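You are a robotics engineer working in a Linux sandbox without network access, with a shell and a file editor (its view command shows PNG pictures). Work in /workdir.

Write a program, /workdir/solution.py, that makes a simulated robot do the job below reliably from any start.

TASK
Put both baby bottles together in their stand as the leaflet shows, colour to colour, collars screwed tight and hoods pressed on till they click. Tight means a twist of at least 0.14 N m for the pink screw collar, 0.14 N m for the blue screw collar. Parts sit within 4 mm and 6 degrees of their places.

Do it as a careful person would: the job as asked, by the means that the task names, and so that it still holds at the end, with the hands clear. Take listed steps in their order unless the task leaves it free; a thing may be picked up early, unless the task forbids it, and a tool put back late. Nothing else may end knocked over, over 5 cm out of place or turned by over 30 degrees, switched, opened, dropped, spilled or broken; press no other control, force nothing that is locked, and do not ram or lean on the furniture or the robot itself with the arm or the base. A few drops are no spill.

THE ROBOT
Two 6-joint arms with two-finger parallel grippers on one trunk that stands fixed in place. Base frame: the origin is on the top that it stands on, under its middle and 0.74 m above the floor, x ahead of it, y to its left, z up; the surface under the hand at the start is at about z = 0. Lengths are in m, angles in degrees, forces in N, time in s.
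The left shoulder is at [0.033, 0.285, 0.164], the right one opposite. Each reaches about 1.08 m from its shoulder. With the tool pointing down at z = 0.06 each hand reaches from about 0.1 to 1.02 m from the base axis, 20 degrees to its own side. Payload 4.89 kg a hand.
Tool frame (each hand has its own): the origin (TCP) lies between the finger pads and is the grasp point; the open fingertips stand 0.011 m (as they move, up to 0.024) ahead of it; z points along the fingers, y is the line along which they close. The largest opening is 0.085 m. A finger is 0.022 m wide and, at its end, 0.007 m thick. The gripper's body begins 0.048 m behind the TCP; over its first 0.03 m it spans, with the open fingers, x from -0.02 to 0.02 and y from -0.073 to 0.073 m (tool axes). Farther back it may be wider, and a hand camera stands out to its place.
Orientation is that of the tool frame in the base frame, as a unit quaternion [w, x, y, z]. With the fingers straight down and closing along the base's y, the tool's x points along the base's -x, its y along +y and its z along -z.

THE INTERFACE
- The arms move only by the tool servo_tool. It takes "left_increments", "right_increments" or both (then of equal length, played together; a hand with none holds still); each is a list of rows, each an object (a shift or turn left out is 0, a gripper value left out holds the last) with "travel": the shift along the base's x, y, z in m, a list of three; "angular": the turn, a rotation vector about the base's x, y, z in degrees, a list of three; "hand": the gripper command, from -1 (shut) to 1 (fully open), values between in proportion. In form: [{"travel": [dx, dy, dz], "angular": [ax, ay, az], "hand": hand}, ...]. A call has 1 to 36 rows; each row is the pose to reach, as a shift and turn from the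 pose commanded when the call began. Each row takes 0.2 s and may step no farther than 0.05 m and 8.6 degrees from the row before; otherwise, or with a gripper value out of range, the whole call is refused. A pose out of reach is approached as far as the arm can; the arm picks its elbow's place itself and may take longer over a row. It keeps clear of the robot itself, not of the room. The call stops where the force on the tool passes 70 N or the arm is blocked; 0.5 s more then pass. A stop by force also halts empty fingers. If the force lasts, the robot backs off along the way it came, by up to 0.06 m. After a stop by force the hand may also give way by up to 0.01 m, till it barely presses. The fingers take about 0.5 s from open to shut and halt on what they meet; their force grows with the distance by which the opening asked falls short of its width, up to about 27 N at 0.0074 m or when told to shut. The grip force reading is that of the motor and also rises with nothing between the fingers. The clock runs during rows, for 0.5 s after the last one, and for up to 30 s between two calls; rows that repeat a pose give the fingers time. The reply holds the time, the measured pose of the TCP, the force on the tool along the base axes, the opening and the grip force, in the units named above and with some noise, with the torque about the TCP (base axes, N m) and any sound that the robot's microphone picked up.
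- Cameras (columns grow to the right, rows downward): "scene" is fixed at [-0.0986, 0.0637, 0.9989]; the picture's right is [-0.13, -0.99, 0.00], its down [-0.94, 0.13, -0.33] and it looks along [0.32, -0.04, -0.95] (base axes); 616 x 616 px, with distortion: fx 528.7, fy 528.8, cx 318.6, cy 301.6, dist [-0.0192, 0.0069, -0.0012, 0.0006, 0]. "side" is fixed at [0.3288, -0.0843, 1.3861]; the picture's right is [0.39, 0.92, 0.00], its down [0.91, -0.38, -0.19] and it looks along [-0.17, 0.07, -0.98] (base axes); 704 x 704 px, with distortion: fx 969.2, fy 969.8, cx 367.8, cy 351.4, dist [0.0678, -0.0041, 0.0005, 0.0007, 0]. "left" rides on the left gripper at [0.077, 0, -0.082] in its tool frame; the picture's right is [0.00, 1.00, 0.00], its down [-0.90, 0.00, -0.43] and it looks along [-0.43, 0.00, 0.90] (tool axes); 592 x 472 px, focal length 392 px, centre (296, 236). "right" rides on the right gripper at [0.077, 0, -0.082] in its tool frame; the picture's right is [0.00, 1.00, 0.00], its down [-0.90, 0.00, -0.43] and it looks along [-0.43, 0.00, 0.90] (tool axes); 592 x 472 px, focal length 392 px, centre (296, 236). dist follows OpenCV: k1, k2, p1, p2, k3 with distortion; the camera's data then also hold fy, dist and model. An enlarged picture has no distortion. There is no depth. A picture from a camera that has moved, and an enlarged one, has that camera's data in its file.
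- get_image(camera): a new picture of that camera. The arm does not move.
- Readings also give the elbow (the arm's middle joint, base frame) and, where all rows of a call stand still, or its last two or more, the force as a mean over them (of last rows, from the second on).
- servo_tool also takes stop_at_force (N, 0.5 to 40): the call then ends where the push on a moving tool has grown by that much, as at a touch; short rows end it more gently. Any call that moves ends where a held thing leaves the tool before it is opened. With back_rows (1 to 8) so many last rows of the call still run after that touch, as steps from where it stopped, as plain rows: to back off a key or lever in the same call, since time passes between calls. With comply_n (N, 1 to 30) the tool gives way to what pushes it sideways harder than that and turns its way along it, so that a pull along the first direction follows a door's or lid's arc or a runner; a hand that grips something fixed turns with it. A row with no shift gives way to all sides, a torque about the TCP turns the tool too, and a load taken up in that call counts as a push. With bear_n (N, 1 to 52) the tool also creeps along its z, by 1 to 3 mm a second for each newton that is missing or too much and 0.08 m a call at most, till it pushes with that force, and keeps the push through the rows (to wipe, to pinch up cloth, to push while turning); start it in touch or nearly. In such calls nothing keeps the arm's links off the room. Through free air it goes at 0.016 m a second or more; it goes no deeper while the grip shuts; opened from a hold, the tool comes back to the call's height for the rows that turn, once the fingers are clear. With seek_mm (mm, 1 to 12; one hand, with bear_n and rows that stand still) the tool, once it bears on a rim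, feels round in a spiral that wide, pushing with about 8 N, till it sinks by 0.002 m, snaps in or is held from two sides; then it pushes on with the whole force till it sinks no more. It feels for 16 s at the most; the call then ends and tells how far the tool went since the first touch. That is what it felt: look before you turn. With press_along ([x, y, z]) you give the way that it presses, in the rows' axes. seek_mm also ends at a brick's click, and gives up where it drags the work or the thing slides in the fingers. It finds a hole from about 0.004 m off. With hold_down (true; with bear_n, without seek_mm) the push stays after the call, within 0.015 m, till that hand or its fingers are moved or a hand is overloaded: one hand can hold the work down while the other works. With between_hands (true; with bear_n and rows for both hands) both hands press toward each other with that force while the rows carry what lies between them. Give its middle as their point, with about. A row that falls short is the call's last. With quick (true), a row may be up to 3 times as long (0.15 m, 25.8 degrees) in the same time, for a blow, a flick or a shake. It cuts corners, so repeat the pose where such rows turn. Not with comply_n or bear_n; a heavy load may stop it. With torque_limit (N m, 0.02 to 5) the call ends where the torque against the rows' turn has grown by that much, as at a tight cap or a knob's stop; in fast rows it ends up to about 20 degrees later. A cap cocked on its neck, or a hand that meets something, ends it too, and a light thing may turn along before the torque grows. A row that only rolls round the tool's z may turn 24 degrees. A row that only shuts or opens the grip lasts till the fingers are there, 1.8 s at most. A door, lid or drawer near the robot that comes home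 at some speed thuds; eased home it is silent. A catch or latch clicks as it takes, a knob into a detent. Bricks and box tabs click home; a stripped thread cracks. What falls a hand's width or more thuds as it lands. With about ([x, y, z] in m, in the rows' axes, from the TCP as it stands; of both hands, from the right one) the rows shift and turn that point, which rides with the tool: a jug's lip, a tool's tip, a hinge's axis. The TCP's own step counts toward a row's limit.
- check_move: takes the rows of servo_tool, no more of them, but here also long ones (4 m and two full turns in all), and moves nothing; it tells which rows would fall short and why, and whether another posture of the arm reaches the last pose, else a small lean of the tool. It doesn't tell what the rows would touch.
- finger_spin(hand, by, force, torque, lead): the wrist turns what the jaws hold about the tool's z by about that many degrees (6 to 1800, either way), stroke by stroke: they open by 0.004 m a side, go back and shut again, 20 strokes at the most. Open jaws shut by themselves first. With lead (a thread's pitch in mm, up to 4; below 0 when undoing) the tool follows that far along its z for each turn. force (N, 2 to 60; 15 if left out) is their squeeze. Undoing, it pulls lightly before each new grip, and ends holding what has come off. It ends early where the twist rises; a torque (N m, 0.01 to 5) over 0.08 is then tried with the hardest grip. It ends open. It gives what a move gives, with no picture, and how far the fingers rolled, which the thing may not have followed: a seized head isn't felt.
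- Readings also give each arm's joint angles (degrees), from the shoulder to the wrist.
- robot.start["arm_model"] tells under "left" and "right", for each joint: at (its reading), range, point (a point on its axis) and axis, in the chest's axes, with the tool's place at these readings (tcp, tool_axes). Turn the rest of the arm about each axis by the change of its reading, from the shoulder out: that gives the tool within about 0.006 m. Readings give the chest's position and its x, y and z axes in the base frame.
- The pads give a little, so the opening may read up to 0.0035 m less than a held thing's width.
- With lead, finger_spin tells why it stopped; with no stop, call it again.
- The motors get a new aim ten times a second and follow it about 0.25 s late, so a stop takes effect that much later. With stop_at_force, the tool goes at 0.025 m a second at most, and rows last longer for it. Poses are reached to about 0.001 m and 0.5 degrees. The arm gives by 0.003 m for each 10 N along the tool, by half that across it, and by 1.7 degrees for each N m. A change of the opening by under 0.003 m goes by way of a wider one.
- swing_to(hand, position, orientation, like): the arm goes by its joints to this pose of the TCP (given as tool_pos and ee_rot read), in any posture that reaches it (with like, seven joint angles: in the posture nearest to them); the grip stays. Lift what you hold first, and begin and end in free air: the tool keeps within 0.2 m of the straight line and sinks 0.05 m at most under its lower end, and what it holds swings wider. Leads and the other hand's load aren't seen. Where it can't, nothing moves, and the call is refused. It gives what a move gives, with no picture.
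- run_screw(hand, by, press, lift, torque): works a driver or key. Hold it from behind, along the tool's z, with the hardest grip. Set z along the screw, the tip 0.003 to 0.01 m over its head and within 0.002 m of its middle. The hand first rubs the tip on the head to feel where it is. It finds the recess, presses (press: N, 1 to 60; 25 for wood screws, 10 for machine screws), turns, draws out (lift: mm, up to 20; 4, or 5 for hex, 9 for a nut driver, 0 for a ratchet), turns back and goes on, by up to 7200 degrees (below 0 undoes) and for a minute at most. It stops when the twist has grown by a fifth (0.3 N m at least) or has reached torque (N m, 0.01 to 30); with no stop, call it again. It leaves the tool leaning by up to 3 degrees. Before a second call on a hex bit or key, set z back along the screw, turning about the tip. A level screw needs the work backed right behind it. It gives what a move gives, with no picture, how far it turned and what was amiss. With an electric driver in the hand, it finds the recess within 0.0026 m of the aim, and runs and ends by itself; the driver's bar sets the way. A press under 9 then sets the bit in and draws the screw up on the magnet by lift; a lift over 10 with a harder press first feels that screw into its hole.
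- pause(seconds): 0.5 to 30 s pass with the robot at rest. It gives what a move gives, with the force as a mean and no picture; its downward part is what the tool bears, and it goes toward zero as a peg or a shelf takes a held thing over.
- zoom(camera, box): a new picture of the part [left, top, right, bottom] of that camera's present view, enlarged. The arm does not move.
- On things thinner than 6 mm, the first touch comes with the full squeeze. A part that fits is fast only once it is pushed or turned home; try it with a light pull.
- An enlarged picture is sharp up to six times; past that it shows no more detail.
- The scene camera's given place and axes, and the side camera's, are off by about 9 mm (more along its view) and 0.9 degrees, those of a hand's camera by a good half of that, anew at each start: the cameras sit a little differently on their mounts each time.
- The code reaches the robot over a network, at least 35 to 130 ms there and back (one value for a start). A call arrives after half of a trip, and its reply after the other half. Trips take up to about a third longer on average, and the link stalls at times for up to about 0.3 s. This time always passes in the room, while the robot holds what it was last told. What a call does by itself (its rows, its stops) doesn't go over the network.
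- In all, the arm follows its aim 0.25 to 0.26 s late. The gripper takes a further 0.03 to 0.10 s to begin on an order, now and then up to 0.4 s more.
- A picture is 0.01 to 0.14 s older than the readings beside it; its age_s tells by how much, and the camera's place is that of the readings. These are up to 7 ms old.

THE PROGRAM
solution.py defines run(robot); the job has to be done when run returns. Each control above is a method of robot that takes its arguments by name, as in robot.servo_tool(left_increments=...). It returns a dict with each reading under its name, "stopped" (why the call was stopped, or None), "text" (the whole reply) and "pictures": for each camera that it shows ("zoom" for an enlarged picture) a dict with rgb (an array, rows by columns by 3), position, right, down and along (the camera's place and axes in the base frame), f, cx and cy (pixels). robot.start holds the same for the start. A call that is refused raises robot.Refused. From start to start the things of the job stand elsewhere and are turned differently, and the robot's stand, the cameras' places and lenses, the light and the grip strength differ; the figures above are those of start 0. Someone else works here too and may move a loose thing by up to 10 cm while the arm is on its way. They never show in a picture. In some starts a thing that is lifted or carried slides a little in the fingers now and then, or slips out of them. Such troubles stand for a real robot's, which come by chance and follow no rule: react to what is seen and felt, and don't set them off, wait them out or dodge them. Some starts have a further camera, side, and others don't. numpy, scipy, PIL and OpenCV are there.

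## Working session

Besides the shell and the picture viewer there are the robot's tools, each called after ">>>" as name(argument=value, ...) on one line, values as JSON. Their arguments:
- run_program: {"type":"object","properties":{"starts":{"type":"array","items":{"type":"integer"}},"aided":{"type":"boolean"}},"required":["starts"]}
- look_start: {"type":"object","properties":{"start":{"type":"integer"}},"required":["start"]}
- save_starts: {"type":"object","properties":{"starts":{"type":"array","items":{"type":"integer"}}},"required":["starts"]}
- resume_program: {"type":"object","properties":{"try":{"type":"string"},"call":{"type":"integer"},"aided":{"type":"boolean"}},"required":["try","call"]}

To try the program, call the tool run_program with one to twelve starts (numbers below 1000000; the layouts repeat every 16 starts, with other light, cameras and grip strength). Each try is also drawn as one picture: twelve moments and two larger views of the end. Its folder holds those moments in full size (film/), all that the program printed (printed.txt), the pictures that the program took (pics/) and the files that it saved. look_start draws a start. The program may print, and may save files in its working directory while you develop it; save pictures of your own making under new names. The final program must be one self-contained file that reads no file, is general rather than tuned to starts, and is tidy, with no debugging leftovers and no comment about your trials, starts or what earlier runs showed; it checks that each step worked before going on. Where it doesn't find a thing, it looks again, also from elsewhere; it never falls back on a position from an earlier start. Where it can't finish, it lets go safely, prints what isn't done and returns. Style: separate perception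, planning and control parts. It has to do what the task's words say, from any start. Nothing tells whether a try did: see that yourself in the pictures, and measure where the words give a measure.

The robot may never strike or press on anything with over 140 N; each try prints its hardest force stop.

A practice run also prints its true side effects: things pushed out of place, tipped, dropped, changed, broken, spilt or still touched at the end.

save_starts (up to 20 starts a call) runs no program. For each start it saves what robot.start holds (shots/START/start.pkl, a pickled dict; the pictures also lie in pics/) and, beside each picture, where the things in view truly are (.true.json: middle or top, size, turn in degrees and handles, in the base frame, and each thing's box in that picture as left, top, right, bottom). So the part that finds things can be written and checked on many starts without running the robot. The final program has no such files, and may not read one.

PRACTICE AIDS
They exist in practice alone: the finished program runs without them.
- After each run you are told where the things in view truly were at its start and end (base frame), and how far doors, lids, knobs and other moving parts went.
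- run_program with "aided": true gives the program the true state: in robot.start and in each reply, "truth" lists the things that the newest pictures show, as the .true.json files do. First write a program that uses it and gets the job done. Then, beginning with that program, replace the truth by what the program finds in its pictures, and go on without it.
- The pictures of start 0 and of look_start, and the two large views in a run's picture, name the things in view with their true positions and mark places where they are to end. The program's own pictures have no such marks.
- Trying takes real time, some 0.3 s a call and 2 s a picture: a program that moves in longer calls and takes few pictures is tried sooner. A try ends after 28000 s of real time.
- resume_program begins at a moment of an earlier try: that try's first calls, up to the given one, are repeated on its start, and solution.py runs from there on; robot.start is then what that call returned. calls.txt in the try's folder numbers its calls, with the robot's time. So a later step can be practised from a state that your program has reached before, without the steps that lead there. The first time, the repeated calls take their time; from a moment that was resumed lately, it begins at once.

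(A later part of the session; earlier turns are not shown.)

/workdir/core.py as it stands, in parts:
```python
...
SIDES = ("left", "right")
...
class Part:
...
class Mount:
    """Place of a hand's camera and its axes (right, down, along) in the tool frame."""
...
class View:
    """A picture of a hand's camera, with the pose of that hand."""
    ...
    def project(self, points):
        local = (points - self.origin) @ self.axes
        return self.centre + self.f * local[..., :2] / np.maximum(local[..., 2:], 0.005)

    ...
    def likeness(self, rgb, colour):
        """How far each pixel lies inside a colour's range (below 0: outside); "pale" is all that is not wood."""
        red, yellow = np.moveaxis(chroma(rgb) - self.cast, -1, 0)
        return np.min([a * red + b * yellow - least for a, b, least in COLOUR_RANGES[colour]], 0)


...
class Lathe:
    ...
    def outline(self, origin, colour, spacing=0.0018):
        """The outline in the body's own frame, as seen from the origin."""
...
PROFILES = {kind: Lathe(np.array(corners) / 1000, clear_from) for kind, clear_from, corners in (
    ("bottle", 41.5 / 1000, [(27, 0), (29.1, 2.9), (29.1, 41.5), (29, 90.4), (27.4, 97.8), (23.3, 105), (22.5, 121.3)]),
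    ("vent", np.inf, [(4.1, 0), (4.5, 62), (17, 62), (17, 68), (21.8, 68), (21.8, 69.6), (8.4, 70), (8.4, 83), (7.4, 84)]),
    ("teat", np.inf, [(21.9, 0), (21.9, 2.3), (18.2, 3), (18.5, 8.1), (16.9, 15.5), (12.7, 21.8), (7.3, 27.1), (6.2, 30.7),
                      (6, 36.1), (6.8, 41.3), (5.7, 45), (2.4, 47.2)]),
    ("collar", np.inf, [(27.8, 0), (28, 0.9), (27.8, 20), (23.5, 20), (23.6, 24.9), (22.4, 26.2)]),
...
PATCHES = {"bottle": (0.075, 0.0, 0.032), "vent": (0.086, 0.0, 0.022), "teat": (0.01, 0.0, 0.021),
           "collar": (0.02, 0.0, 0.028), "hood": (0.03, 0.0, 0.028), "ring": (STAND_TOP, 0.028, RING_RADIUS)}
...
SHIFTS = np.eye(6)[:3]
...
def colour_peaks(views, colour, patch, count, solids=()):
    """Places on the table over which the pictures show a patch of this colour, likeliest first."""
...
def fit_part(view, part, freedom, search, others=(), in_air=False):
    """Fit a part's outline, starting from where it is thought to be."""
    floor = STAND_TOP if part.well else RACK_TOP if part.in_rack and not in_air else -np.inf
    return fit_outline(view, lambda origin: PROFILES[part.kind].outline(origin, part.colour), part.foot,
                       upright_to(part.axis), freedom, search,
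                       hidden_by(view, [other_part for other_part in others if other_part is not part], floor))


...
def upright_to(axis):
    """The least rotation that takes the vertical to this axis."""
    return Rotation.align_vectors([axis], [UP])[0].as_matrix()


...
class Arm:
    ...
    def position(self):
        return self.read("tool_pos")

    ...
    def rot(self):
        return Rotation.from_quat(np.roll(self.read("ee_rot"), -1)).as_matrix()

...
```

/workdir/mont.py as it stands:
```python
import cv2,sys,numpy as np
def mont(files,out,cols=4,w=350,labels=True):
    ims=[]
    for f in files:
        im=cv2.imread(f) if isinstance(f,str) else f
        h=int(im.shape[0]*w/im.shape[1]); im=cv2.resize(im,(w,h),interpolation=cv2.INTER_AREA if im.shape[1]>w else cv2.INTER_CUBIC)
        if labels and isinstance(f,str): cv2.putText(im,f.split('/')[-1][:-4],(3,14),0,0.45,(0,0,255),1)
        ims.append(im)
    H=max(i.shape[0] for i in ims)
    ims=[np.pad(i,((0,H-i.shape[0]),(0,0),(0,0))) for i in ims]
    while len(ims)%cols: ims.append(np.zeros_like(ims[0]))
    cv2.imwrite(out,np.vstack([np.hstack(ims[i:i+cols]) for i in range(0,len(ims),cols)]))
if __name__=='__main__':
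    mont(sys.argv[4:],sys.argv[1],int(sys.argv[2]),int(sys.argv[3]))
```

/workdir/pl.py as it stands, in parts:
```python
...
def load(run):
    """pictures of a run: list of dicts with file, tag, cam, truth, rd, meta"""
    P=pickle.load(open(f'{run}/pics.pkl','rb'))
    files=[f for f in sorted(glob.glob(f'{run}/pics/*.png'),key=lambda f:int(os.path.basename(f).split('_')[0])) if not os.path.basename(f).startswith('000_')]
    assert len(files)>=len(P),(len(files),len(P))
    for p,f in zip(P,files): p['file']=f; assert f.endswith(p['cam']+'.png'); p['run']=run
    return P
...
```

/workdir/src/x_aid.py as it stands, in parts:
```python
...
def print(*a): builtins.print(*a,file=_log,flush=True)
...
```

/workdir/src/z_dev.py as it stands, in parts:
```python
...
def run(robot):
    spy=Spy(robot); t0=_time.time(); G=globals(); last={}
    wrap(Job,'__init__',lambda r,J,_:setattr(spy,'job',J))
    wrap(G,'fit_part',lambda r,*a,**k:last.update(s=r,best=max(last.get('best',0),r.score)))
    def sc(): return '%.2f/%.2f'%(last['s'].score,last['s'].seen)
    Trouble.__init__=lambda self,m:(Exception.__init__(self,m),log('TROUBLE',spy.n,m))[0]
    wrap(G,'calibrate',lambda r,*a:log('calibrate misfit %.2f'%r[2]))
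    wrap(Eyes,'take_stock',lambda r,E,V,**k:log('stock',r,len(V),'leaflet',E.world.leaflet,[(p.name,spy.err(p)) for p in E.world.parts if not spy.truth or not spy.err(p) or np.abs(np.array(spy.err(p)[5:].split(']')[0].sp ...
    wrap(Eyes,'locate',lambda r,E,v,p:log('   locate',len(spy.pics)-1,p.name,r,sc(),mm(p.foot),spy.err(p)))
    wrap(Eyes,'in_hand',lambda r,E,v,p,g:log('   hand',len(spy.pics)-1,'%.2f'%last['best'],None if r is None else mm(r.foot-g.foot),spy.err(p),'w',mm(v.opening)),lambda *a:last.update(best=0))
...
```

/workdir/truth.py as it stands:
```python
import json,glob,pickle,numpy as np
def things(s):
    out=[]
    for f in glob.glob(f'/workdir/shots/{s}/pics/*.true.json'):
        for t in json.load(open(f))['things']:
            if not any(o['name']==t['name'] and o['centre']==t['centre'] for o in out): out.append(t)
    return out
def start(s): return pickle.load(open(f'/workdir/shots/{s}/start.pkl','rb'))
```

```bash
cd /workdir && cat src/c1_fit.py; cat tw.py; cat feas5.py; cat pl.py
```

```text
# ======================================================================================
# Perception: pictures and outlines
# ======================================================================================
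# Each colour is bounded by lines a * red + b * yellow >= least in the plane of chroma().
COLOUR_RANGES = {"pink": ((1, -1, 0.12), (0, -1, -0.16)), "blue": ((-1, -1, 0.16), (0, -1, 0.02)),
                 "green": ((-1, 0, 0.2), (0, 1, 0.05)), "yellow": ((-1, 1, 0.19), (1, 0, -0.05)),
                 "pale": ((0, -1, -0.16),)}
GLOSSY_RIM = 0.004  # this far in from its outline, a part mirrors the table more than it shows its own colour


@dataclass
class Mount:
    """Place of a hand's camera and its axes (right, down, along) in the tool frame."""
    place: np.ndarray
    axes: np.ndarray

    def shifted(self, change):
        return Mount(self.place + change[:3], Rotation.from_rotvec(change[3:]).as_matrix() @ self.axes)


def chroma(rgb):
    """Red over green and green over blue as logarithms, which light and shade hardly change."""
    logs = np.log(rgb.astype(np.float32) + 10)
    return logs[..., :2] - logs[..., 1:]


def ramp(value, low, high):
    return np.clip((value - low) / (high - low), 0, 1)


def tint(likeness):
    return ramp(likeness, -0.04, 0.05)


def finger_hulls(opening):
    """Corners of convex pieces that cover the fingers, in the tool frame."""
    half, tip = opening / 2, finger_reach(opening)

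    def corners(x, ys, zs):
        return list(itertools.product((-x, x), ys, zs))

    joint = corners(0.014, (half + 0.004, half + 0.034), (tip - 0.04, tip - 0.06))
    pieces = [corners(0.0115, (half - 0.0005, half + 0.008), (tip + 0.0005, tip - 0.039)),
              corners(0.008, (half + 0.01,), (tip - 0.006,)) + joint,
              corners(0.02, (0.012, 0.06 + 0.2 * opening), (-0.065,)) + joint]
    return [np.array(piece) * (1, sign, 1) for piece in pieces for sign in (-1, 1)]


class View:
    """A picture of a hand's camera, with the pose of that hand."""

    def __init__(self, picture, position, rot, opening, mount):
        self.rgb = cv2.GaussianBlur(np.asarray(picture["rgb"]), (0, 0), 0.6)
        self.f, self.centre = picture["f"], np.array([picture["cx"], picture["cy"]]) - 0.5
        self.position, self.rot, self.opening = position, rot, opening
        self.cast = np.zeros(2)
        self.place_camera(mount)

    def place_camera(self, mount):
        self.origin, self.axes = self.position + self.rot @ mount.place, self.rot @ mount.axes
        self.free = np.zeros(self.rgb.shape[:2], np.uint8)
        self.free[3:-3, 3:-3] = 1
        for hull in finger_hulls(self.opening):
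            pixels = self.project(self.position + hull @ self.rot.T).round().astype(np.int32)
            cv2.fillConvexPoly(self.free, cv2.convexHull(pixels), 0)
        self.free = cv2.erode(self.free, np.ones((5, 5), np.uint8))

    def depth(self, points):
        return (points - self.origin) @ self.axes[:, 2]

    def project(self, points):
        local = (points - self.origin) @ self.axes
        return self.centre + self.f * local[..., :2] / np.maximum(local[..., 2:], 0.005)

    def cell(self, points):
        """Column and row of the pixel nearest to each point."""
        limit = np.array(self.free.shape[::-1]) - 1
        return np.moveaxis(np.clip(self.project(points), 0, limit).round().astype(int), -1, 0)

    def shows(self, points):
        """Which points lie in the picture and are not hidden by the fingers."""
        column, row = self.cell(points)
        return (self.free[row, column] > 0) & (self.depth(points) > 0.02)

    def sample(self, pixels):
        return cv2.remap(self.rgb, pixels.astype(np.float32), None, cv2.INTER_LINEAR,
                         borderMode=cv2.BORDER_REPLICATE).astype(np.float32)

    def likeness(self, rgb, colour):
        """How far each pixel lies inside a colour's range (below 0: outside); "pale" is all that is not wood."""
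        red, yellow = np.moveaxis(chroma(rgb) - self.cast, -1, 0)
        return np.min([a * red + b * yellow - least for a, b, least in COLOUR_RANGES[colour]], 0)


@dataclass
class Outline:
    """Points where a thing's edge should show, each with the outward normal of its plane of sight."""
    points: np.ndarray
    normals: np.ndarray
    colours: np.ndarray

    def only(self, keep):
        return Outline(self.points[keep], self.normals[keep], self.colours[keep])


def sight_normals(points, tangents, outward, origin):
    normals = np.cross(tangents, points - origin)
    normals /= np.linalg.norm(normals, axis=-1, keepdims=True) + 1e-12
    return normals * np.sign(np.sum(normals * outward, -1, keepdims=True))


class Lathe:
    """A body of revolution from corners (radius, height); above clear_from it is transparent."""

    def __init__(self, corners, clear_from=np.inf):
        corners = np.array(corners, float)
        self.corners = np.vstack([(0, corners[0, 1]), corners, (0, corners[-1, 1])])
        self.clear_from = clear_from
        sides = np.diff(self.corners, axis=0)
        self.lengths = np.linalg.norm(sides, axis=1)
        self.tangents = sides / self.lengths[:, None]
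        self.normals = self.tangents[:, ::-1] * (1, -1)

    def radius_at(self, height):
        return np.interp(height, self.corners[:, 1] + 1e-9 * np.arange(len(self.corners)), self.corners[:, 0])

    def pierced(self, points, origin, front_only=False):
        """Which lines of sight from the origin through these points, in the body's frame, pass through it."""
        rays = origin - points
        rays /= np.linalg.norm(rays, axis=-1, keepdims=True)
        near = np.geomspace(0.001, 0.15, 24)
        levels = (self.corners[:, 1] + [[-1e-4], [1e-4]]).ravel()
        steps = np.hstack([(levels - points[:, 2:]) / (rays[:, 2:] + 1e-9), np.tile([*near, *-near], (len(points), 1))])
        path = points[:, None] + (np.maximum(steps, 0) if front_only else steps)[..., None] * rays[:, None]
        return np.any(np.hypot(path[..., 0], path[..., 1]) < self.radius_at(path[..., 2]) - 0.00015, 1)

    def outline(self, origin, colour, spacing=0.0018):
        """The outline in the body's own frame, as seen from the origin."""
        distance, bearing = np.hypot(*origin[:2]) + 1e-9, np.arctan2(origin[1], origin[0])
        across, up = self.normals.T
        offset = across * self.corners[1:, 0] + up * (self.corners[1:, 1] - origin[2])
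        rows = []
        for i, (radius, height) in enumerate(self.corners[1:-1]):
            angles = np.linspace(-np.pi, np.pi, int(2 * np.pi * radius / spacing), endpoint=False)
            below, above = (across[j] * distance * np.cos(angles) > offset[j] for j in (i, i + 1))
            if height == self.clear_from:
                rows += [(radius, height, angle, 0, 0, 0, 1) for angle in angles[below]]
            elif self.normals[i] @ self.tangents[i + 1] < 0:
                rows += [(radius, height, angle, 0, 0, *(self.normals[i] + self.normals[i + 1]))
                         for angle in angles[below != above]]
        for i in np.nonzero(np.abs(offset) < np.abs(across) * distance)[0]:
            angle, count = np.arccos(offset[i] / (across[i] * distance)), int(self.lengths[i] / spacing) + 1
            for t, sign in itertools.product((np.arange(count) + 0.5) / count * self.lengths[i], (-1, 1)):
                rows.append((*(self.corners[i] + t * self.tangents[i]), sign * angle, *self.tangents[i], *self.normals[i]))
        rows = np.array(rows)
        spokes = turn(2, bearing + rows[:, 2])[:, :, 0]
        points, tangents, outward = (rows[:, [i]] * spokes + rows[:, [i + 1]] * UP for i in (0, 3, 5))
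        tangents = np.where(tangents.any(1, keepdims=True), tangents, np.cross(UP, spokes))
        outline = Outline(points, sight_normals(points, tangents, outward, origin),
                          np.where(points[:, 2] > self.clear_from, "pale", colour))
        seam = points[:, 2] == self.clear_from
        return outline.only(np.where(seam, ~self.pierced(points, origin, True), ~self.pierced(points, origin)))


@dataclass
class Sighting:
    """A pose fitted to a picture."""
    foot: np.ndarray
    frame: np.ndarray
    seen: float = 0.0        # the share of the outline that is in sight
    score: float = 0.0       # the share of that which the picture bears out
    coloured: float = 0.0    # the same for its coloured stretches alone
    edges: np.ndarray = None

    @property
    def axis(self):
        return self.frame[:, 2]

    @property
    def weight(self):
        return self.score * min(1.0, self.seen / 0.6)


def edge_evidence(view, outline, reach):
    """Search lines across the outline: how edge-like each step along them is, and where exactly."""
    pixels = view.project(outline.points)
    across = outline.normals @ view.axes[:, :2]
    gain = 1 / np.linalg.norm(across, axis=1)
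    across *= gain[:, None]
    gain *= view.f / view.depth(outline.points)
    lines = pixels[:, None] + np.arange(-reach - 4.5, reach + 5)[:, None] * across[:, None]
    rgb, deeper = view.sample(lines), view.sample(lines - (GLOSSY_RIM * gain[:, None] * across)[:, None])
    like, like_deeper = np.zeros((2, *rgb.shape[:2]))
    for colour in set(outline.colours):
        group = outline.colours == colour
        like[group], like_deeper[group] = view.likeness(rgb[group], colour), view.likeness(deeper[group], colour)

    def at(values, offset):
        first = int(offset + 4.5)
        return values[:, first:first + 2 * reach + 1]

    jump = at(rgb, 1.5) - at(rgb, -1.5)
    before, here, after = (np.maximum(np.sum(jump * (at(rgb, t + 0.5) - at(rgb, t - 0.5)), -1), 0) for t in (-1, 0, 1))
    peak = np.clip((after - before) / (2 * np.maximum(2 * here - before - after, 1e-3)), -1, 1)
    sharp = np.where(np.abs(peak) < 0.75, 1.0, 0.6) * np.tanh(np.linalg.norm(jump, axis=-1) / 10)
    inside = tint(np.maximum.reduce([at(like, t) for t in (-1.5, -2.5, -4.5)] + [at(like_deeper, -1.5)]))
    fall = np.tanh(np.maximum(at(like, -1.5) + at(like, -2.5) - at(like, 1.5) - at(like, 2.5), 0) / 0.16)
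    evidence = sharp * inside * (0.3 + 0.7 * fall * (1 - 0.6 * tint(at(like, 2.5))))
    offsets = np.arange(-reach, reach + 1) + peak
    return pixels, across, gain, evidence, offsets


def best_shift(across, evidence, reach):
    """Offsets along the search lines that the best shift of the whole outline in the picture gives."""
    steps = np.arange(-reach, reach + 1, 1 + reach // 16)
    shifts = np.stack(np.meshgrid(steps, steps), -1).reshape(-1, 2)
    shifts = shifts[np.linalg.norm(shifts, axis=1) <= reach]
    tolerant = ndimage.gaussian_filter1d(evidence, 1 + reach / 20, axis=1)
    offsets = shifts @ across.T
    totals = tolerant[np.arange(len(across)), np.round(offsets).astype(int) + reach].sum(1)
    return offsets[np.argmax(totals * (1 - 0.15 * np.sum(shifts ** 2, 1) / reach ** 2))]


def fit_outline(view, outline_of, foot, frame, freedom, search, hidden=None):
    """Move a body until its outline lies on the picture's edges.

    outline_of(origin) gives the outline in the body's frame. Each row of freedom is a motion (shift, then
    turn about the foot) of the size that is to be expected; search is how far off the guess may be.
    """
    amounts = np.zeros(len(freedom))
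    sighting = Sighting(foot, frame)
    for stage, window in enumerate((8.0, 4.0, 2.0, 1.0)):
        whole = outline_of((view.origin - sighting.foot) @ sighting.frame)
        outline = Outline(sighting.foot + whole.points @ sighting.frame.T, whole.normals @ sighting.frame.T, whole.colours)
        outline = outline.only(view.shows(outline.points))
        if hidden and len(outline.points):
            outline = outline.only(~hidden(outline.points))
        if len(outline.points) < 12:
            return Sighting(foot, frame)
        wide = 0 if stage else int(np.clip(search * view.f / view.depth(foot), 3, 60))
        reach = max(wide, int(2 * window) + 1)
        pixels, across, gain, evidence, offsets = edge_evidence(view, outline, reach)
        expected = best_shift(across, evidence, reach) if wide else np.zeros(len(pixels))
        lever = np.cross(outline.points - sighting.foot, outline.normals)
        slopes = gain[:, None] * np.hstack([outline.normals, lever]) @ freedom.T
        lines = np.arange(len(pixels))
        for _ in range(4):
            weights = evidence / (1 + ((offsets - expected[:, None]) / window) ** 2) ** 2
            chosen = np.argmax(weights, 1)
            weight, found = weights[lines, chosen], offsets[lines, chosen]
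            weighted = slopes.T * weight ** 2 / window ** 2
            step = np.linalg.solve(weighted @ slopes + np.eye(len(amounts)), weighted @ found - amounts)
            expected = slopes @ step
        amounts += step
        motion = amounts @ freedom
        good = (evidence[lines, chosen] > 0.5) & (np.abs(found - expected) < 1.5)
        borne = evidence[lines, chosen] * ramp(np.abs(found - expected), 2.5, 1.0)
        coloured = borne[outline.colours != "pale"]
        sighting = Sighting(foot + motion[:3], Rotation.from_rotvec(motion[3:]).as_matrix() @ frame,
                            len(pixels) / len(whole.points), borne.mean(), coloured.sum() / max(len(coloured), 8),
                            (pixels + found[:, None] * across)[good])
    return sighting


from core import *
from truth import *
def true_world(T):
    W=World()
    for t in T:
        n=t['name']; c=np.array(t['centre'],float); y=np.radians(t['yaw'])
        if n=='bottle stand':
            d=np.array([np.cos(y),np.sin(y),0])*0.058; c[2]=0; W.wells={'pink':c-d,'blue':c+d}
        elif n=='leaflet':
            y+=np.pi/2; W.leaflet=np.array([c[0]-0.0965*np.cos(y),c[1]-0.0965*np.sin(y),y])
        elif n=='draining rack': W.rack=np.array([c[0],c[1],y])
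        else:
            kind={'baby':'bottle','vent':'vent','teat':'teat','collar':'collar','hood':'hood'}
            k=next(v for a,v in kind.items() if a in n)
            col=n.split()[0] if k!='teat' else 'yellow'
            W.parts.append(Part(k,col,np.array([c[0],c[1],t['foot_top_z'][0]])))
    return W
def layout(s):
    T=things(s)
    if len(T)<13: T=things(s+16)
    return true_world(T)
from tw import *
import time,sys,collections
np.set_printoptions(precision=3,suppress=True,linewidth=200)
rng=np.random.default_rng(1); R=collections.defaultdict(list)
for s in range(0,16):
  for k in ORDER:
    W=layout(s); PL=Planner(W,{a:type('A',(),dict(joints=PARKS[0])) for a in SIDES})
    for q in W.parts: q.foot[2]=q.shape.rests
    for kk in ORDER[:ORDER.index(k)]:
        for c in COLOURS:
            p=W.loose(kk,c)[0]; p.foot=W.wells[c]+p.shape.seat*UP; p.well=c
    p=W.loose(k,COLOURS[s%2])[0]; home=p.foot*(1,1,0); tilt=np.radians(LYING[k][0]); lev=np.max(PROFILES[k].corners@(np.sin(tilt),-np.cos(tilt)))
    for _ in range(100):
        h=rng.uniform(0,2*np.pi); p.axis=turn(2,h)@turn(1,tilt)@UP; p.fallen=True
        p.foot=home+lev*UP+(0.03*turn(2,h)[:,0] if k=='bottle' else np.r_[rng.normal(size=2)*0.05,0])
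        pts=p.foot+np.linspace(0,p.shape.height,5)[:,None]*p.axis
        if min(f(pts).min() for f in W.solids([p])+MAST+ARM_BASES)>0.028: break
    spot=PL.spot_for(p); m=PL.taking(p,spot,())
    if not m and len(sys.argv)>1:
        o=[]
        for side in SIDES:
            for lean in LEANS:
                g=Grip.planned(p.shape,lean); a=bool(PL.strokes(side,g,p.foot,p.axis,['up','back'],hover_height(p.shape),open_width(p.shape),W.solids([p]))); b=bool(PL.lowerings(side,p,g,spot,()))
                o.append((side,round(np.degrees(lean)),a,b))
        print(s,k,p.middle[:2],'h %.0f'%np.degrees(h),'spot',spot[:2],*[f"{sd[0]}: take {[l for x,l,a,b in o if a and x==sd]} put<= {max([l for x,l,a,b in o if b and x==sd],default=None)}" for sd in SIDES])
    R[k].append(f"{m.side[0]}{np.degrees(np.arctan2(-m.grip.axis[0],-m.grip.axis[2])):.0f}:{m.merit*1000:.0f}" if m else 'NONE(%.0f)'%np.degrees(h))
for k in R: print(k,*R[k])
import pickle,glob,cv2,numpy as np,os
def load(run):
    """pictures of a run: list of dicts with file, tag, cam, truth, rd, meta"""
    P=pickle.load(open(f'{run}/pics.pkl','rb'))
    files=[f for f in sorted(glob.glob(f'{run}/pics/*.png'),key=lambda f:int(os.path.basename(f).split('_')[0])) if not os.path.basename(f).startswith('000_')]
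    assert len(files)>=len(P),(len(files),len(P))
    for p,f in zip(P,files): p['file']=f; assert f.endswith(p['cam']+'.png'); p['run']=run
    return P
def rgb(p): return cv2.cvtColor(cv2.imread(p['file']),cv2.COLOR_BGR2RGB)
```

```bash
cd /workdir && P=runs/024_start69/pics; python mont.py view/m.png 4 380 $P/067_left.png $P/069_left.png $P/083_left.png $P/085_left.png $P/101_left.png $P/103_left.png $P/116_left.png $P/119_left.png $P/121_left.png $P/126_right.png $P/134_left.png $P/142_left.png
```

```text
(no output)
```

View /workdir/view/m.png

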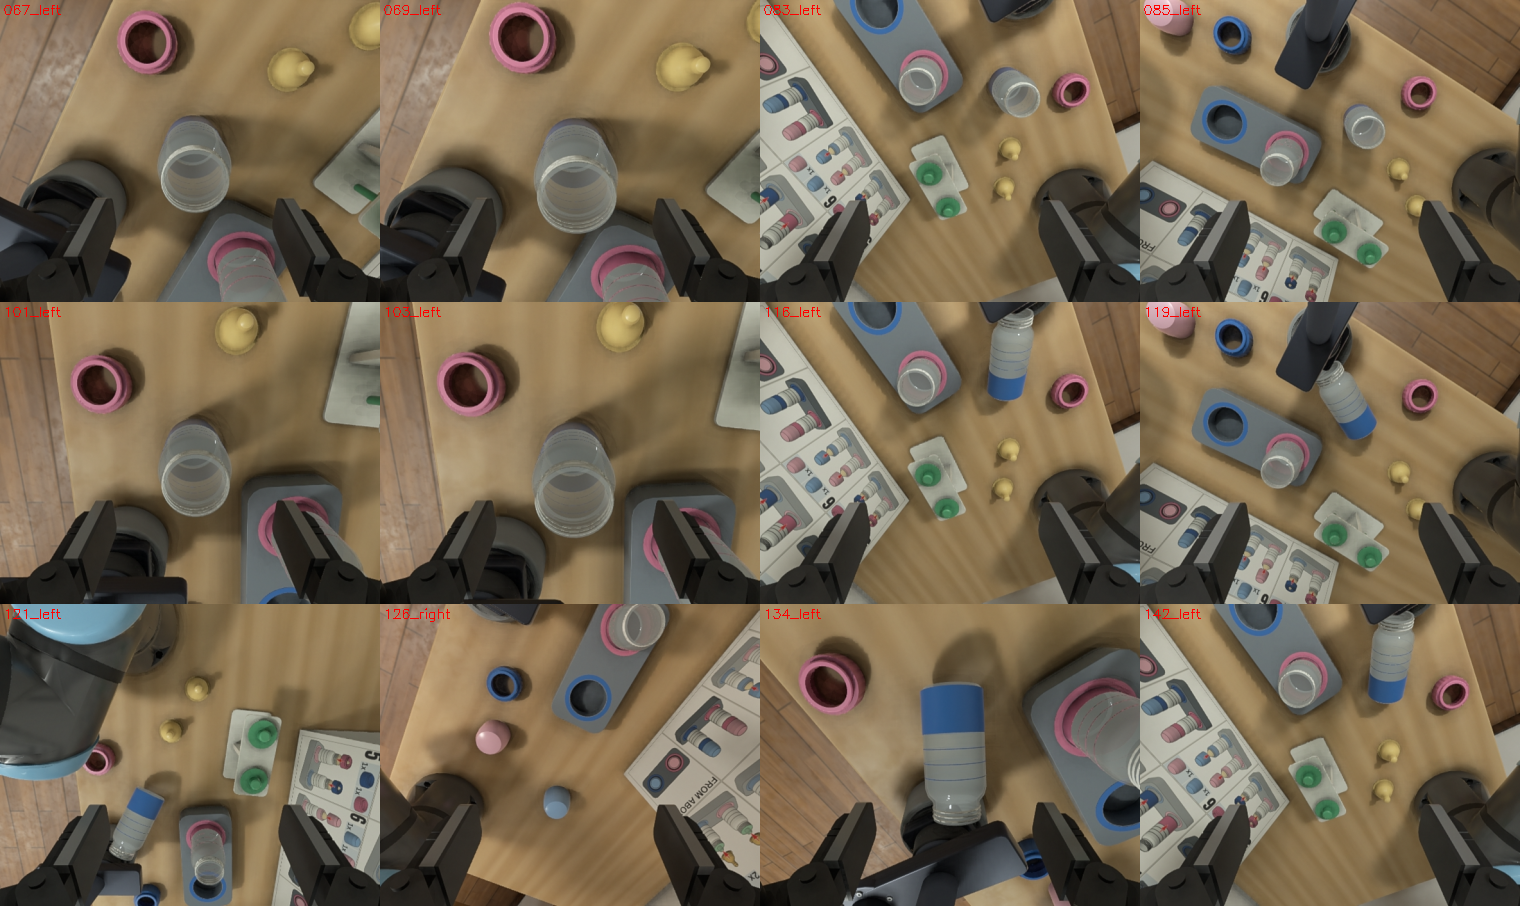

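```bash
cd /workdir && grep -n get_image runs/024_start65/calls.txt | cut -d: -f2 | awk '{printf "%s@%s ", $1,$2}' | tr ' ' '\n' > /tmp/a; ls runs/024_start65/pics/*.png | xargs -n1 basename | grep -v ^000 > /tmp/b; paste /tmp/a /tmp/b | sed -n 58,100p | tr '\n' ' '; sed -n 318,352p runs/024_start65/calls.txt | tr '\n' ';'
```

```text
327@621.6	373_right.png 332@629.8	378_right.png 334@633.2	380_right.png 348@660.6	395_right.png 354@671.8	402_left.png 356@673.7	404_left.png 358@678.2	406_left.png 362@686.7	410_right.png 364@688.7	412_right.png 366@693.2	414_right.png 370@706.7	418_left.png 372@709.0	421_left.png 374@712.8	423_left.png 378@721.3	427_right.png 380@723.6	429_right.png 382@727.4	431_right.png 385@749.3	435_left.png 392@763.9	442_left.png 394@765.9	444_left.png 396@770.4	446_left.png 400@779.0	450_right.png 402@781.0	452_right.png 404@785.5	454_right.png 408@800.5	459_left.png 410@802.8	461_left.png 412@806.5	463_left.png 416@815.0	467_right.png 418@817.2	469_right.png 420@820.9	471_right.png 424@847.5	476_right.png 426@848.8	478_right.png 437@871.3	489_left.png 439@873.3	491_left.png 441@877.8	493_left.png 445@886.9	498_right.png 447@888.9	500_right.png 449@893.4	502_right.png 453@908.2	506_left.png 455@910.3	508_left.png 457@914.1	510_left.png 461@922.6	514_right.png 463@924.9	516_right.png 465@928.7	518_right.png 318 593.2 s servo_tool;319 595.0 s servo_tool;320 601.5 s servo_tool;321 603.0 s servo_tool;322 611.3 s servo_tool;323 615.7 s servo_tool;324 620.1 s servo_tool;325 620.2 s get_image;326 621.5 s servo_tool;327 621.6 s get_image;328 625.2 s servo_tool;329 626.9 s servo_tool;330 627.9 s servo_tool;331 629.7 s servo_tool;332 629.8 s get_image;333 633.1 s servo_tool;334 633.2 s get_image;335 635.2 s servo_tool;336 636.4 s servo_tool;337 642.2 s servo_tool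;338 643.2 s servo_tool;339 644.8 s servo_tool;340 646.6 s servo_tool;341 647.8 s servo_tool;342 649.4 s servo_tool;343 651.0 s servo_tool;344 652.4 s servo_tool;345 657.5 s servo_tool;346 658.9 s servo_tool;347 660.5 s servo_tool;348 660.6 s get_image;349 661.6 s servo_tool;350 662.8 s servo_tool;351 663.8 s servo_tool;352 667.8 s servo_tool;
```

```bash
cd /workdir && P=runs/024_start65/pics; python mont.py view/m.png 4 380 $P/373_right.png $P/378_right.png $P/380_right.png $P/395_right.png $P/402_left.png $P/410_right.png $P/414_right.png $P/427_right.png $P/429_right.png $P/431_right.png $P/435_left.png $P/476_right.png
```

```text
(no output)
```

View /workdir/view/m.png

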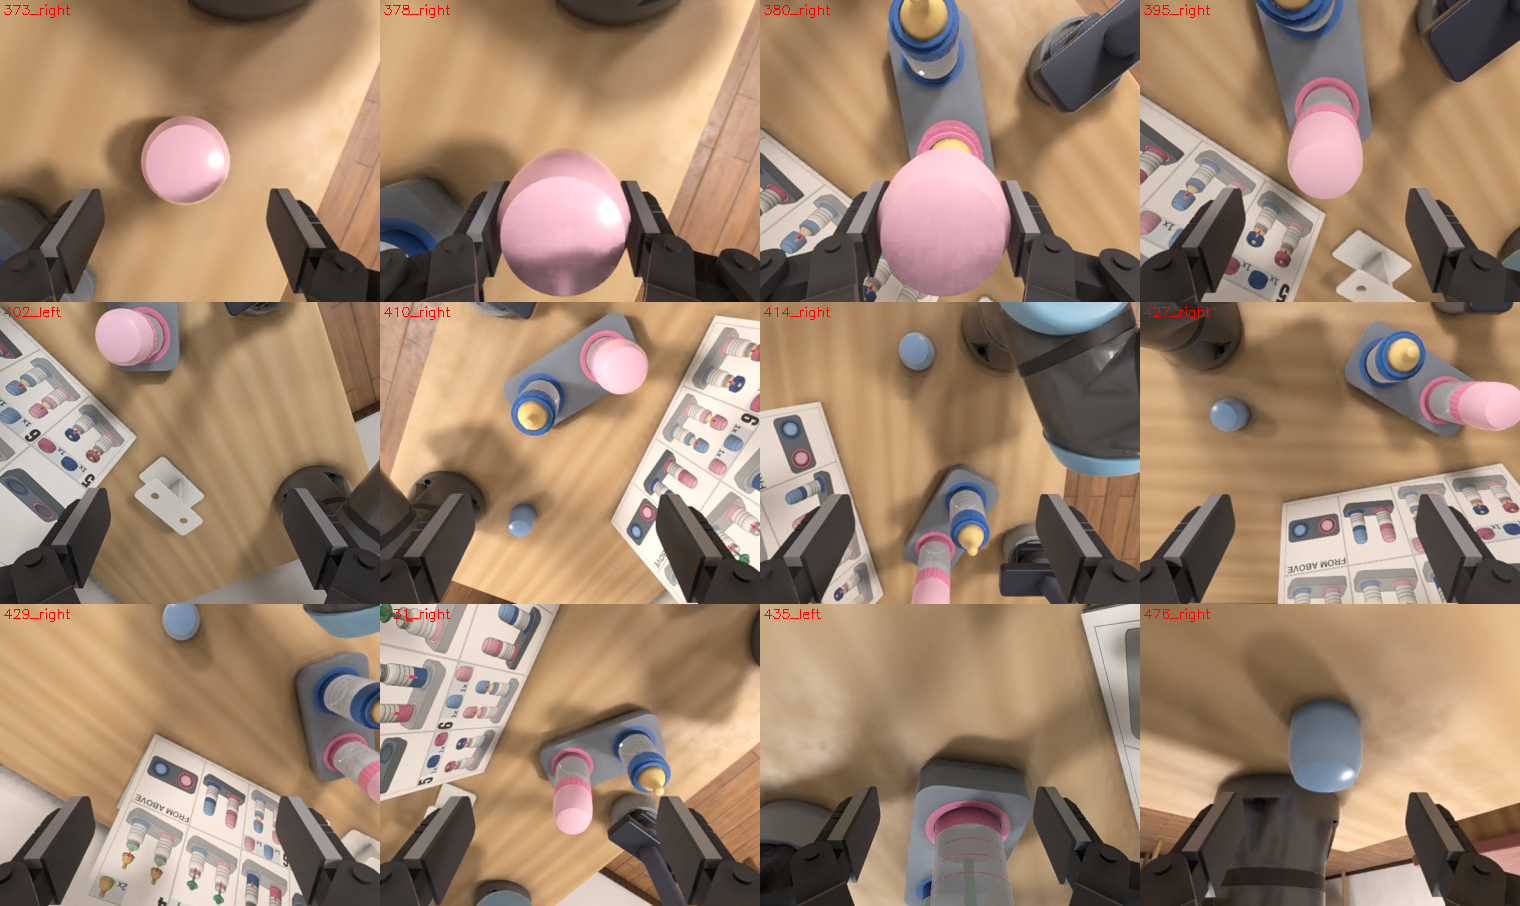

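```bash
cd /workdir && sed -i "s/G=globals(); last={}/G=globals(); last={'p':np.zeros(3)}/" src/z_dev.py && cat dev.sh mkcore.sh build.sh && sh dev.sh && wc -l solution.py
```

```text
cd /workdir; sh mkcore.sh; ./build.sh core.py src/z_dev.py
cd /workdir; cat src/a_head.py src/b_kin.py src/b2_parts.py src/c1_fit.py src/c2_find.py src/d_plan.py src/e_ctl.py src/f_job.py > core.py
#!/bin/bash
# usage: build.sh files...  -> solution.py
cd /workdir; cat "$@" > solution.py; python3 -m py_compile solution.py
1821 solution.py
```

>>> run_program(starts=[65,69], aided=true)

```text
start 65: the program ran to its end; ended at 785 s after 416 calls; force stops 0; side effects: none; picture: runs/025_start65/film.png
truly, at the start (base frame, m): bottle stand middle [0.158, -0.066, 0.018], turned -119.0 degrees; pink baby bottle middle [0.238, -0.247, 0.061], turned -64.0 degrees; green vent tube middle [0.298, 0.287, 0.058], turned -78.0 degrees; bottle teat middle [0.079, 0.304, 0.024], turned -76.0 degrees; blue baby bottle middle [0.2, 0.15, 0.061], turned -61.0 degrees; green vent tube middle [0.313, 0.212, 0.058], turned -78.0 degrees; bottle teat middle [0.151, 0.278, 0.024], turned -66.0 degrees; pink screw collar middle [0.106, 0.176, 0.013], turned -78.0 degrees; pink bottle hood middle [0.041, -0.246, 0.026], turned -80.0 degrees; blue screw collar middle [0.006, -0.125, 0.013], turned -117.0 degrees; blue bottle hood middle [0.211, -0.372, 0.026], turned -114.0 degrees; leaflet middle [0.438, -0.068, 0.133], turned -79.0 degrees; draining rack middle [0.305, 0.249, 0.039], turned -78.0 degrees
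truly, at the end (base frame, m): bottle stand middle [0.158, -0.066, 0.018], turned -120.0 degrees; pink baby bottle middle [0.186, -0.016, 0.071], turned -70.0 degrees; blue baby bottle middle [0.128, -0.116, 0.071], turned -68.0 degrees; green vent tube middle [0.186, -0.017, 0.106], turned -126.0 degrees; bottle teat middle [0.185, -0.016, 0.158], turned 106.0 degrees; pink screw collar middle [0.186, -0.016, 0.132], turned -104.0 degrees; pink bottle hood middle [0.186, -0.016, 0.166], turned 28.0 degrees; blue screw collar middle [0.128, -0.116, 0.132], turned 163.0 degrees; blue bottle hood middle [0.128, -0.116, 0.166], turned 140.0 degrees; draining rack middle [0.305, 0.249, 0.039], turned -78.0 degrees; leaflet middle [0.438, -0.068, 0.133], turned -79.0 degrees

start 69: the program ran to its end; ended at 637 s after 367 calls; force stops 0; side effects: none; picture: runs/025_start69/film.png
truly, at the start (base frame, m): bottle stand middle [0.191, -0.016, 0.018], turned -87.0 degrees; pink baby bottle middle [0.218, -0.186, 0.061], turned -82.0 degrees; green vent tube middle [0.267, 0.253, 0.058], turned -96.0 degrees; bottle teat middle [0.123, 0.244, 0.024], turned -95.0 degrees; blue baby bottle middle [0.075, 0.128, 0.061], turned -66.0 degrees; green vent tube middle [0.259, 0.178, 0.058], turned -96.0 degrees; bottle teat middle [0.17, 0.319, 0.024], turned -92.0 degrees; pink screw collar middle [-0.013, 0.191, 0.013], turned -82.0 degrees; pink bottle hood middle [0.085, -0.222, 0.026], turned -62.0 degrees; blue screw collar middle [0.064, -0.127, 0.013], turned -99.0 degrees; blue bottle hood middle [0.253, -0.289, 0.026], turned -70.0 degrees; leaflet middle [0.446, 0.034, 0.133], turned -92.0 degrees; draining rack middle [0.263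, 0.215, 0.039], turned -96.0 degrees
truly, at the end (base frame, m): bottle stand middle [0.191, -0.016, 0.018], turned -87.0 degrees; pink baby bottle middle [0.187, 0.042, 0.071], turned -53.0 degrees; bottle teat middle [0.188, 0.042, 0.158], turned -64.0 degrees; blue baby bottle middle [0.196, -0.074, 0.071], turned -72.0 degrees; bottle teat middle [0.196, -0.074, 0.158], turned 79.0 degrees; pink screw collar middle [0.187, 0.042, 0.132], turned -33.0 degrees; pink bottle hood middle [0.187, 0.042, 0.166], turned -132.0 degrees; blue screw collar middle [0.196, -0.074, 0.132], turned -113.0 degrees; blue bottle hood middle [0.196, -0.074, 0.166], turned -23.0 degrees; draining rack middle [0.263, 0.215, 0.039], turned -96.0 degrees
```

```bash
cd /workdir; grep -v -e "   roll" runs/025_start65/log.txt | grep -n -e TROUBLE -e JUMP -e '#' -e stock -e hood | cut -c1-220; echo; tail -32 runs/025_start65/log.txt | cut -c1-200; echo; grep -e TROUBLE -e JUMP -e '#' runs/025_start69/log.txt | cut -c1-200; sed -n 4,22p runs/025_start69/log.txt | cut -c1-200
```

```text
3:  56.4 stock True 6 leaflet [ 0.346 -0.086  0.19 ] [] 10
86: 639.7 TAKE 345 pink hood [ 0.0407 -0.247   0.    ] right yaw 110 lean 20 merit 13.7
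87: 665.1   JUMP 350 pink bottle hood [0.041, -0.246, 0.026] -> [0.087, -0.292, 0.026] tilt 0 hand dist 0.12
88: 665.1    locate 57 pink hood False 0.00/1.00 [  40.7 -247.     0. ] err [-46.3  45.   -0.5] tilt 0.0(0)
89: 665.1 TROUBLE 351 the pink hood is no longer where it was
90: 700.2 stock True 6 leaflet [ 0.346 -0.086  0.19 ] [] 10
91: 700.2 TAKE 371 pink hood [ 0.0864 -0.2917  0.    ] right yaw -80 lean -30 merit 11.7
92: 715.2    locate 66 pink hood True 0.89/1.00 [  87.1 -292.2    0. ] err [ 0.1 -0.2 -0.5] tilt 0.0(0)
93: 716.6    locate 67 pink hood True 0.87/1.00 [  86.7 -292.5    0. ] err [-0.3 -0.5 -0.5] tilt 0.0(0)
97: 738.6   # 387 heard: snap
100: 741.5    locate 70 pink hood True 0.90/0.76 [185.9 -16.3 140.4] err [-0.1 -0.3 -0.1] tilt 0.0(0)
101: 741.5 TAKE 390 blue hood [ 0.2109 -0.3723  0.    ] right yaw 40 lean 30 merit 14.0
102: 748.8    locate 71 blue hood True 1.00/1.00 [ 211.6 -371.7    0. ] err [ 0.6  0.3 -0.5] tilt 0.0(0)
103: 750.1    locate 72 blue hood True 1.00/1.00 [ 211.3 -371.9    0. ] err [ 0.3  0.1 -0.5] tilt 0.0(0)
109: 774.0   # 407 heard: snap
112: 777.3    locate 76 blue hood True 0.68/1.00 [ 128.5 -115.5  140.2] err [ 0.5  0.5 -0.3] tilt 0.0(0)

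 619.7    roll 702 True 5 [-0.01  0.01 -0.05] [-0.3  0.3  0.6]
 628.8    roll 720 True 1 [ 0.03 -0.04  0.06] [0.2 0.2 0.2]
 633.7    roll 721 True 1 [ 0.03 -0.01 -0.05] [ 0.1  0.  -0.8]
 636.5    locate 56 blue collar True 0.95/0.93 [ 127.7 -115.   120. ] err [-1.3 -0.   1. ] tilt 0.0(0)
 639.7 TAKE 345 pink hood [ 0.0407 -0.247   0.    ] right yaw 110 lean 20 merit 13.7
 665.1   JUMP 350 pink bottle hood [0.041, -0.246, 0.026] -> [0.087, -0.292, 0.026] tilt 0 hand dist 0.12
 665.1    locate 57 pink hood False 0.00/1.00 [  40.7 -247.     0. ] err [-46.3  45.   -0.5] tilt 0.0(0)
 665.1 TROUBLE 351 the pink hood is no longer where it was
 700.2 stock True 6 leaflet [ 0.346 -0.086  0.19 ] [] 10
 700.2 TAKE 371 pink hood [ 0.0864 -0.2917  0.    ] right yaw -80 lean -30 merit 11.7
 715.2    locate 66 pink hood True 0.89/1.00 [  87.1 -292.2    0. ] err [ 0.1 -0.2 -0.5] tilt 0.0(0)
 716.6    locate 67 pink hood True 0.87/1.00 [  86.7 -292.5    0. ] err [-0.3 -0.5 -0.5] tilt 0.0(0)
 724.9    hand 68 0.84 [ 0.5 -0.1 -0.7] err [0.1 0.4 0.5] tilt 0.5(0) w 54.8
 730.0    hand 69 0.69 [-0.1 -0.   0.4] err [ 0.1  0.5 -0. ] tilt 0.5(1) w 54.8
 730.0    target 0.89/0.82 [-0.5  0.4]
 738.6   # 387 heard: snap
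 738.6    lower 4 [0.3 0.6 0.1] True [ 0.5 -0.4 -0.5]
 738.6   home True [0.3 0.6 0.1] snap
 741.5    locate 70 pink hood True 0.90/0.76 [185.9 -16.3 140.4] err [-0.1 -0.3 -0.1] tilt 0.0(0)
 741.5 TAKE 390 blue hood [ 0.2109 -0.3723  0.    ] right yaw 40 lean 30 merit 14.0
 748.8    locate 71 blue hood True 1.00/1.00 [ 211.6 -371.7    0. ] err [ 0.6  0.3 -0.5] tilt 0.0(0)
 750.1    locate 72 blue hood True 1.00/1.00 [ 211.3 -371.9    0. ] err [ 0.3  0.1 -0.5] tilt 0.0(0)
 758.4    hand 73 0.94 [ 0.  -0.1  0.4] err [-0.1 -0.1 -0.4] tilt 0.4(0) w 54.7
 762.9    hand 74 0.76 [-0.  0. -0.] err [-0.2  0.3  0.4] tilt 0.3(0) w 54.1
 762.9    target 0.75/0.16 [ 0.9 -0.2]
 764.9    hand 75 0.79 [-0.2  0.  -0.1] err [-0.2  0.   0.2] tilt 0.2(0) w 54.1
 764.9    target 0.86/0.56 [ 0.8 -0.8]
 774.0   # 407 heard: snap
 774.0    lower 4 [ 0.3 -0.1 -0.1] True [-0.1 -0.5  1.2]
 774.0   home True [ 0.3 -0.1 -0.1] snap
 777.3    locate 76 blue hood True 0.68/1.00 [ 128.5 -115.5  140.2] err [ 0.5  0.5 -0.3] tilt 0.0(0)
 784.5 real 1436.3384573459625 cpu 52.415081021

 598.8   # 340 heard: snap
 627.3   # 358 heard: snap
  56.4 TAKE 30 pink bottle [ 0.2174 -0.1857  0.    ] right yaw 30 lean 0 merit 20.0
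  69.5    locate 10 pink bottle True 0.84/1.00 [ 217.4 -185.6    0. ] err [-0.6  0.4  0. ] tilt 0.0(0)
  70.7    locate 11 pink bottle True 0.85/1.00 [ 218.  -185.5    0. ] err [-0.   0.5  0. ] tilt 0.0(0)
  79.1    hand 12 0.83 [ 0.7 -0.2  0.3] err [ 0.  -0.4  0.4] tilt 0.6(0) w 57.2
  81.8    hand 13 0.83 [ 0.2 -0.1  0. ] err [0.3 0.5 0.8] tilt 0.1(1) w 57.2
  81.8    target 1.00/0.66 [ 0.1 -0.1]
  88.2    lower 4 [-0.3 -0.2  0.9] True [-1.  -0.2  1. ]
  88.2   home True [-0.3 -0.2  0.9] 
  91.1    locate 14 pink bottle True 0.60/0.75 [188.2  41.4   9.7] err [ 0.2 -0.6 -0.3] tilt 0.0(0)
  91.1 TAKE 48 blue bottle [0.075  0.1279 0.    ] left yaw -60 lean 10 merit 17.6
 101.1    locate 15 blue bottle True 0.47/1.00 [ 74.7 127.8   0. ] err [-0.3 -0.2  0. ] tilt 0.0(0)
 102.3    locate 16 blue bottle True 0.45/1.00 [ 74.6 127.4   0. ] err [-0.4 -0.6  0. ] tilt 0.0(0)
 110.7    hand 17 0.51 [ 0.7 -0.1  1.6] err [-0.3 -0.6 -0.1] tilt 0.4(0) w 57.5
 114.2    hand 18 0.66 [0.3 0.  0.3] err [ 0.5 -0.4 -0.7] tilt 0.3(0) w 57.1
 114.2    target 0.98/0.65 [ 0.4 -0.2]
 121.1    lower 4 [ 0.8  0.2 -0.6] True [-0.3 -0.1  1.1]
 121.1   home True [ 0.8  0.2 -0.6] 
 124.0    locate 19 blue bottle True 0.59/0.74 [195.7 -74.3   8.9] err [ 0.7 -0.3 -1.1] tilt 0.0(0)
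 124.0 TAKE 67 green vent [0.2591 0.1777 0.016 ] left yaw -30 lean 0 merit 17.7
```

```bash
cd /workdir && cat > off.py <<'EOF'
"""offline views from an unlogged run; mounts from a logged run of the same start"""
from core import *
import json,pickle,glob
np.set_printoptions(precision=4,suppress=True,linewidth=200)
def setup(logged):
    P=pickle.load(open(logged+'/pics.pkl','rb')); M={}
    for s in SIDES:
        Q=[p for p in P if p['cam']==s]
        M[s]=(Mount(*Q[0]['state']['mount']),Mount(*Q[-1]['state']['mount']),Q[-1]['state']['cast'])
    return M
def view(f,M,opening=0.085):
    side=f.split('_')[-1][:-4]; nom,cal,cast=M[side]
    j=json.load(open(f[:-4]+'.json')); j['rgb']=cv2.cvtColor(cv2.imread(f),cv2.COLOR_BGR2RGB)
    A=np.column_stack([j[k] for k in('right','down','along')]); R=Rotation.from_matrix(A@nom.axes.T).as_matrix()
    v=View(j,np.array(j['position'])-R@nom.place,R,opening,cal); v.cast=cast; return v
def draw(v,parts,s=2):
    im=cv2.resize(cv2.cvtColor(v.rgb,cv2.COLOR_RGB2BGR),None,fx=s,fy=s)
    for p in parts:
        F=upright_to(p.axis); o=PROFILES[p.kind].outline((v.origin-p.foot)@F,p.colour)
        for q in (v.project(p.foot+o.points@F.T)+0.5)*s: cv2.circle(im,tuple(int(x) for x in q),1,(0,255,0),-1)
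    return im
EOF
cat > /tmp/a.py <<'EOF'
import sys; sys.path.insert(0,'/workdir')
from off import *
M=setup('runs/025_start65'); R='runs/024_start65/pics/'
v=view(R+'395_right.png',M,0.077)
h=Part('hood','pink',np.array([0.186,-0.015,0.140]),well='pink')
s=fit_part(v,h,SHIFTS*0.004,0.01); print(s.foot,s.score,s.seen,s.weight,v.position,v.cast)
cv2.imwrite('view/m.png',draw(v,[replace(h,foot=s.foot)])[100:800,250:950])
print(v.rgb[200:300:20,290],v.likeness(v.rgb[200:300:20,290],'pink'))
for f in sorted(glob.glob(R+'*.png'))[60:]:
    if 'left' in f or 'right' in f:
        v=view(f,M)
        if v.position[2]<0.3: print(f[-14:],v.position,v.rot[:,2])
        r=colour_peaks([v],'blue',PATCHES['hood'],4); r=[x[:2] for x in r if x[1]<-0.3]
        if r and 'right' in f: print('    ',f[-14:],r[0])
EOF
python /tmp/a.py | head -70
```

```text
[ 0.1861 -0.0149  0.1399] 0.7988010735965473 1.0 0.7988010735965473 [ 0.181  -0.0195  0.2439] [ 0.0383 -0.0268]
[[245 193 204]
 [249 198 207]
 [246 195 206]
 [240 189 199]
 [231 180 190]] [0.0957 0.0765 0.0893 0.0921 0.1039]
/371_right.png [ 0.0309 -0.2174  0.1004] [ 0.1158 -0.3201 -0.9403]
/373_right.png [ 0.0329 -0.2257  0.0762] [ 0.1175 -0.3272 -0.9376]
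/378_right.png [ 0.0296 -0.2171  0.1096] [ 0.1224 -0.3226 -0.9386]
/380_right.png [ 0.1951 -0.005   0.2416] [-0.2126 -0.2687 -0.9395]
/395_right.png [ 0.181  -0.0195  0.2439] [-0.0069 -0.0072 -1.    ]
     /410_right.png [ 0.21  -0.375]
     /414_right.png [ 0.21  -0.372]
     /427_right.png [ 0.213 -0.372]
     /429_right.png [ 0.207 -0.372]
s/435_left.png [0.2101 0.0813 0.1054] [-0.0593 -0.1674 -0.9841]
     /450_right.png [ 0.21  -0.375]
     /454_right.png [ 0.21  -0.369]
     /467_right.png [ 0.21  -0.372]
     /469_right.png [ 0.207 -0.372]
/476_right.png [ 0.2443 -0.3442  0.0961] [-0.3824 -0.3259 -0.8646]
     /476_right.png [ 0.189 -0.387]
/478_right.png [ 0.2342 -0.3523  0.0753] [-0.3819 -0.318  -0.8678]
     /478_right.png [ 0.183 -0.393]
     /498_right.png [ 0.153 -0.495]
     /502_right.png [-0.024 -0.417]
     /514_right.png [ 0.15  -0.489]
     /533_right.png [ 0.156 -0.495]
     /537_right.png [ 0.    -0.417]
     /550_right.png [ 0.15  -0.492]
s/557_left.png [0.2116 0.0809 0.1056] [-0.0639 -0.1664 -0.984 ]
     /573_right.png [ 0.156 -0.498]
     /577_right.png [-0.015 -0.414]
     /589_right.png [ 0.15  -0.492]
     /609_right.png [ 0.159 -0.492]
     /612_right.png [ 0.15  -0.495]
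```

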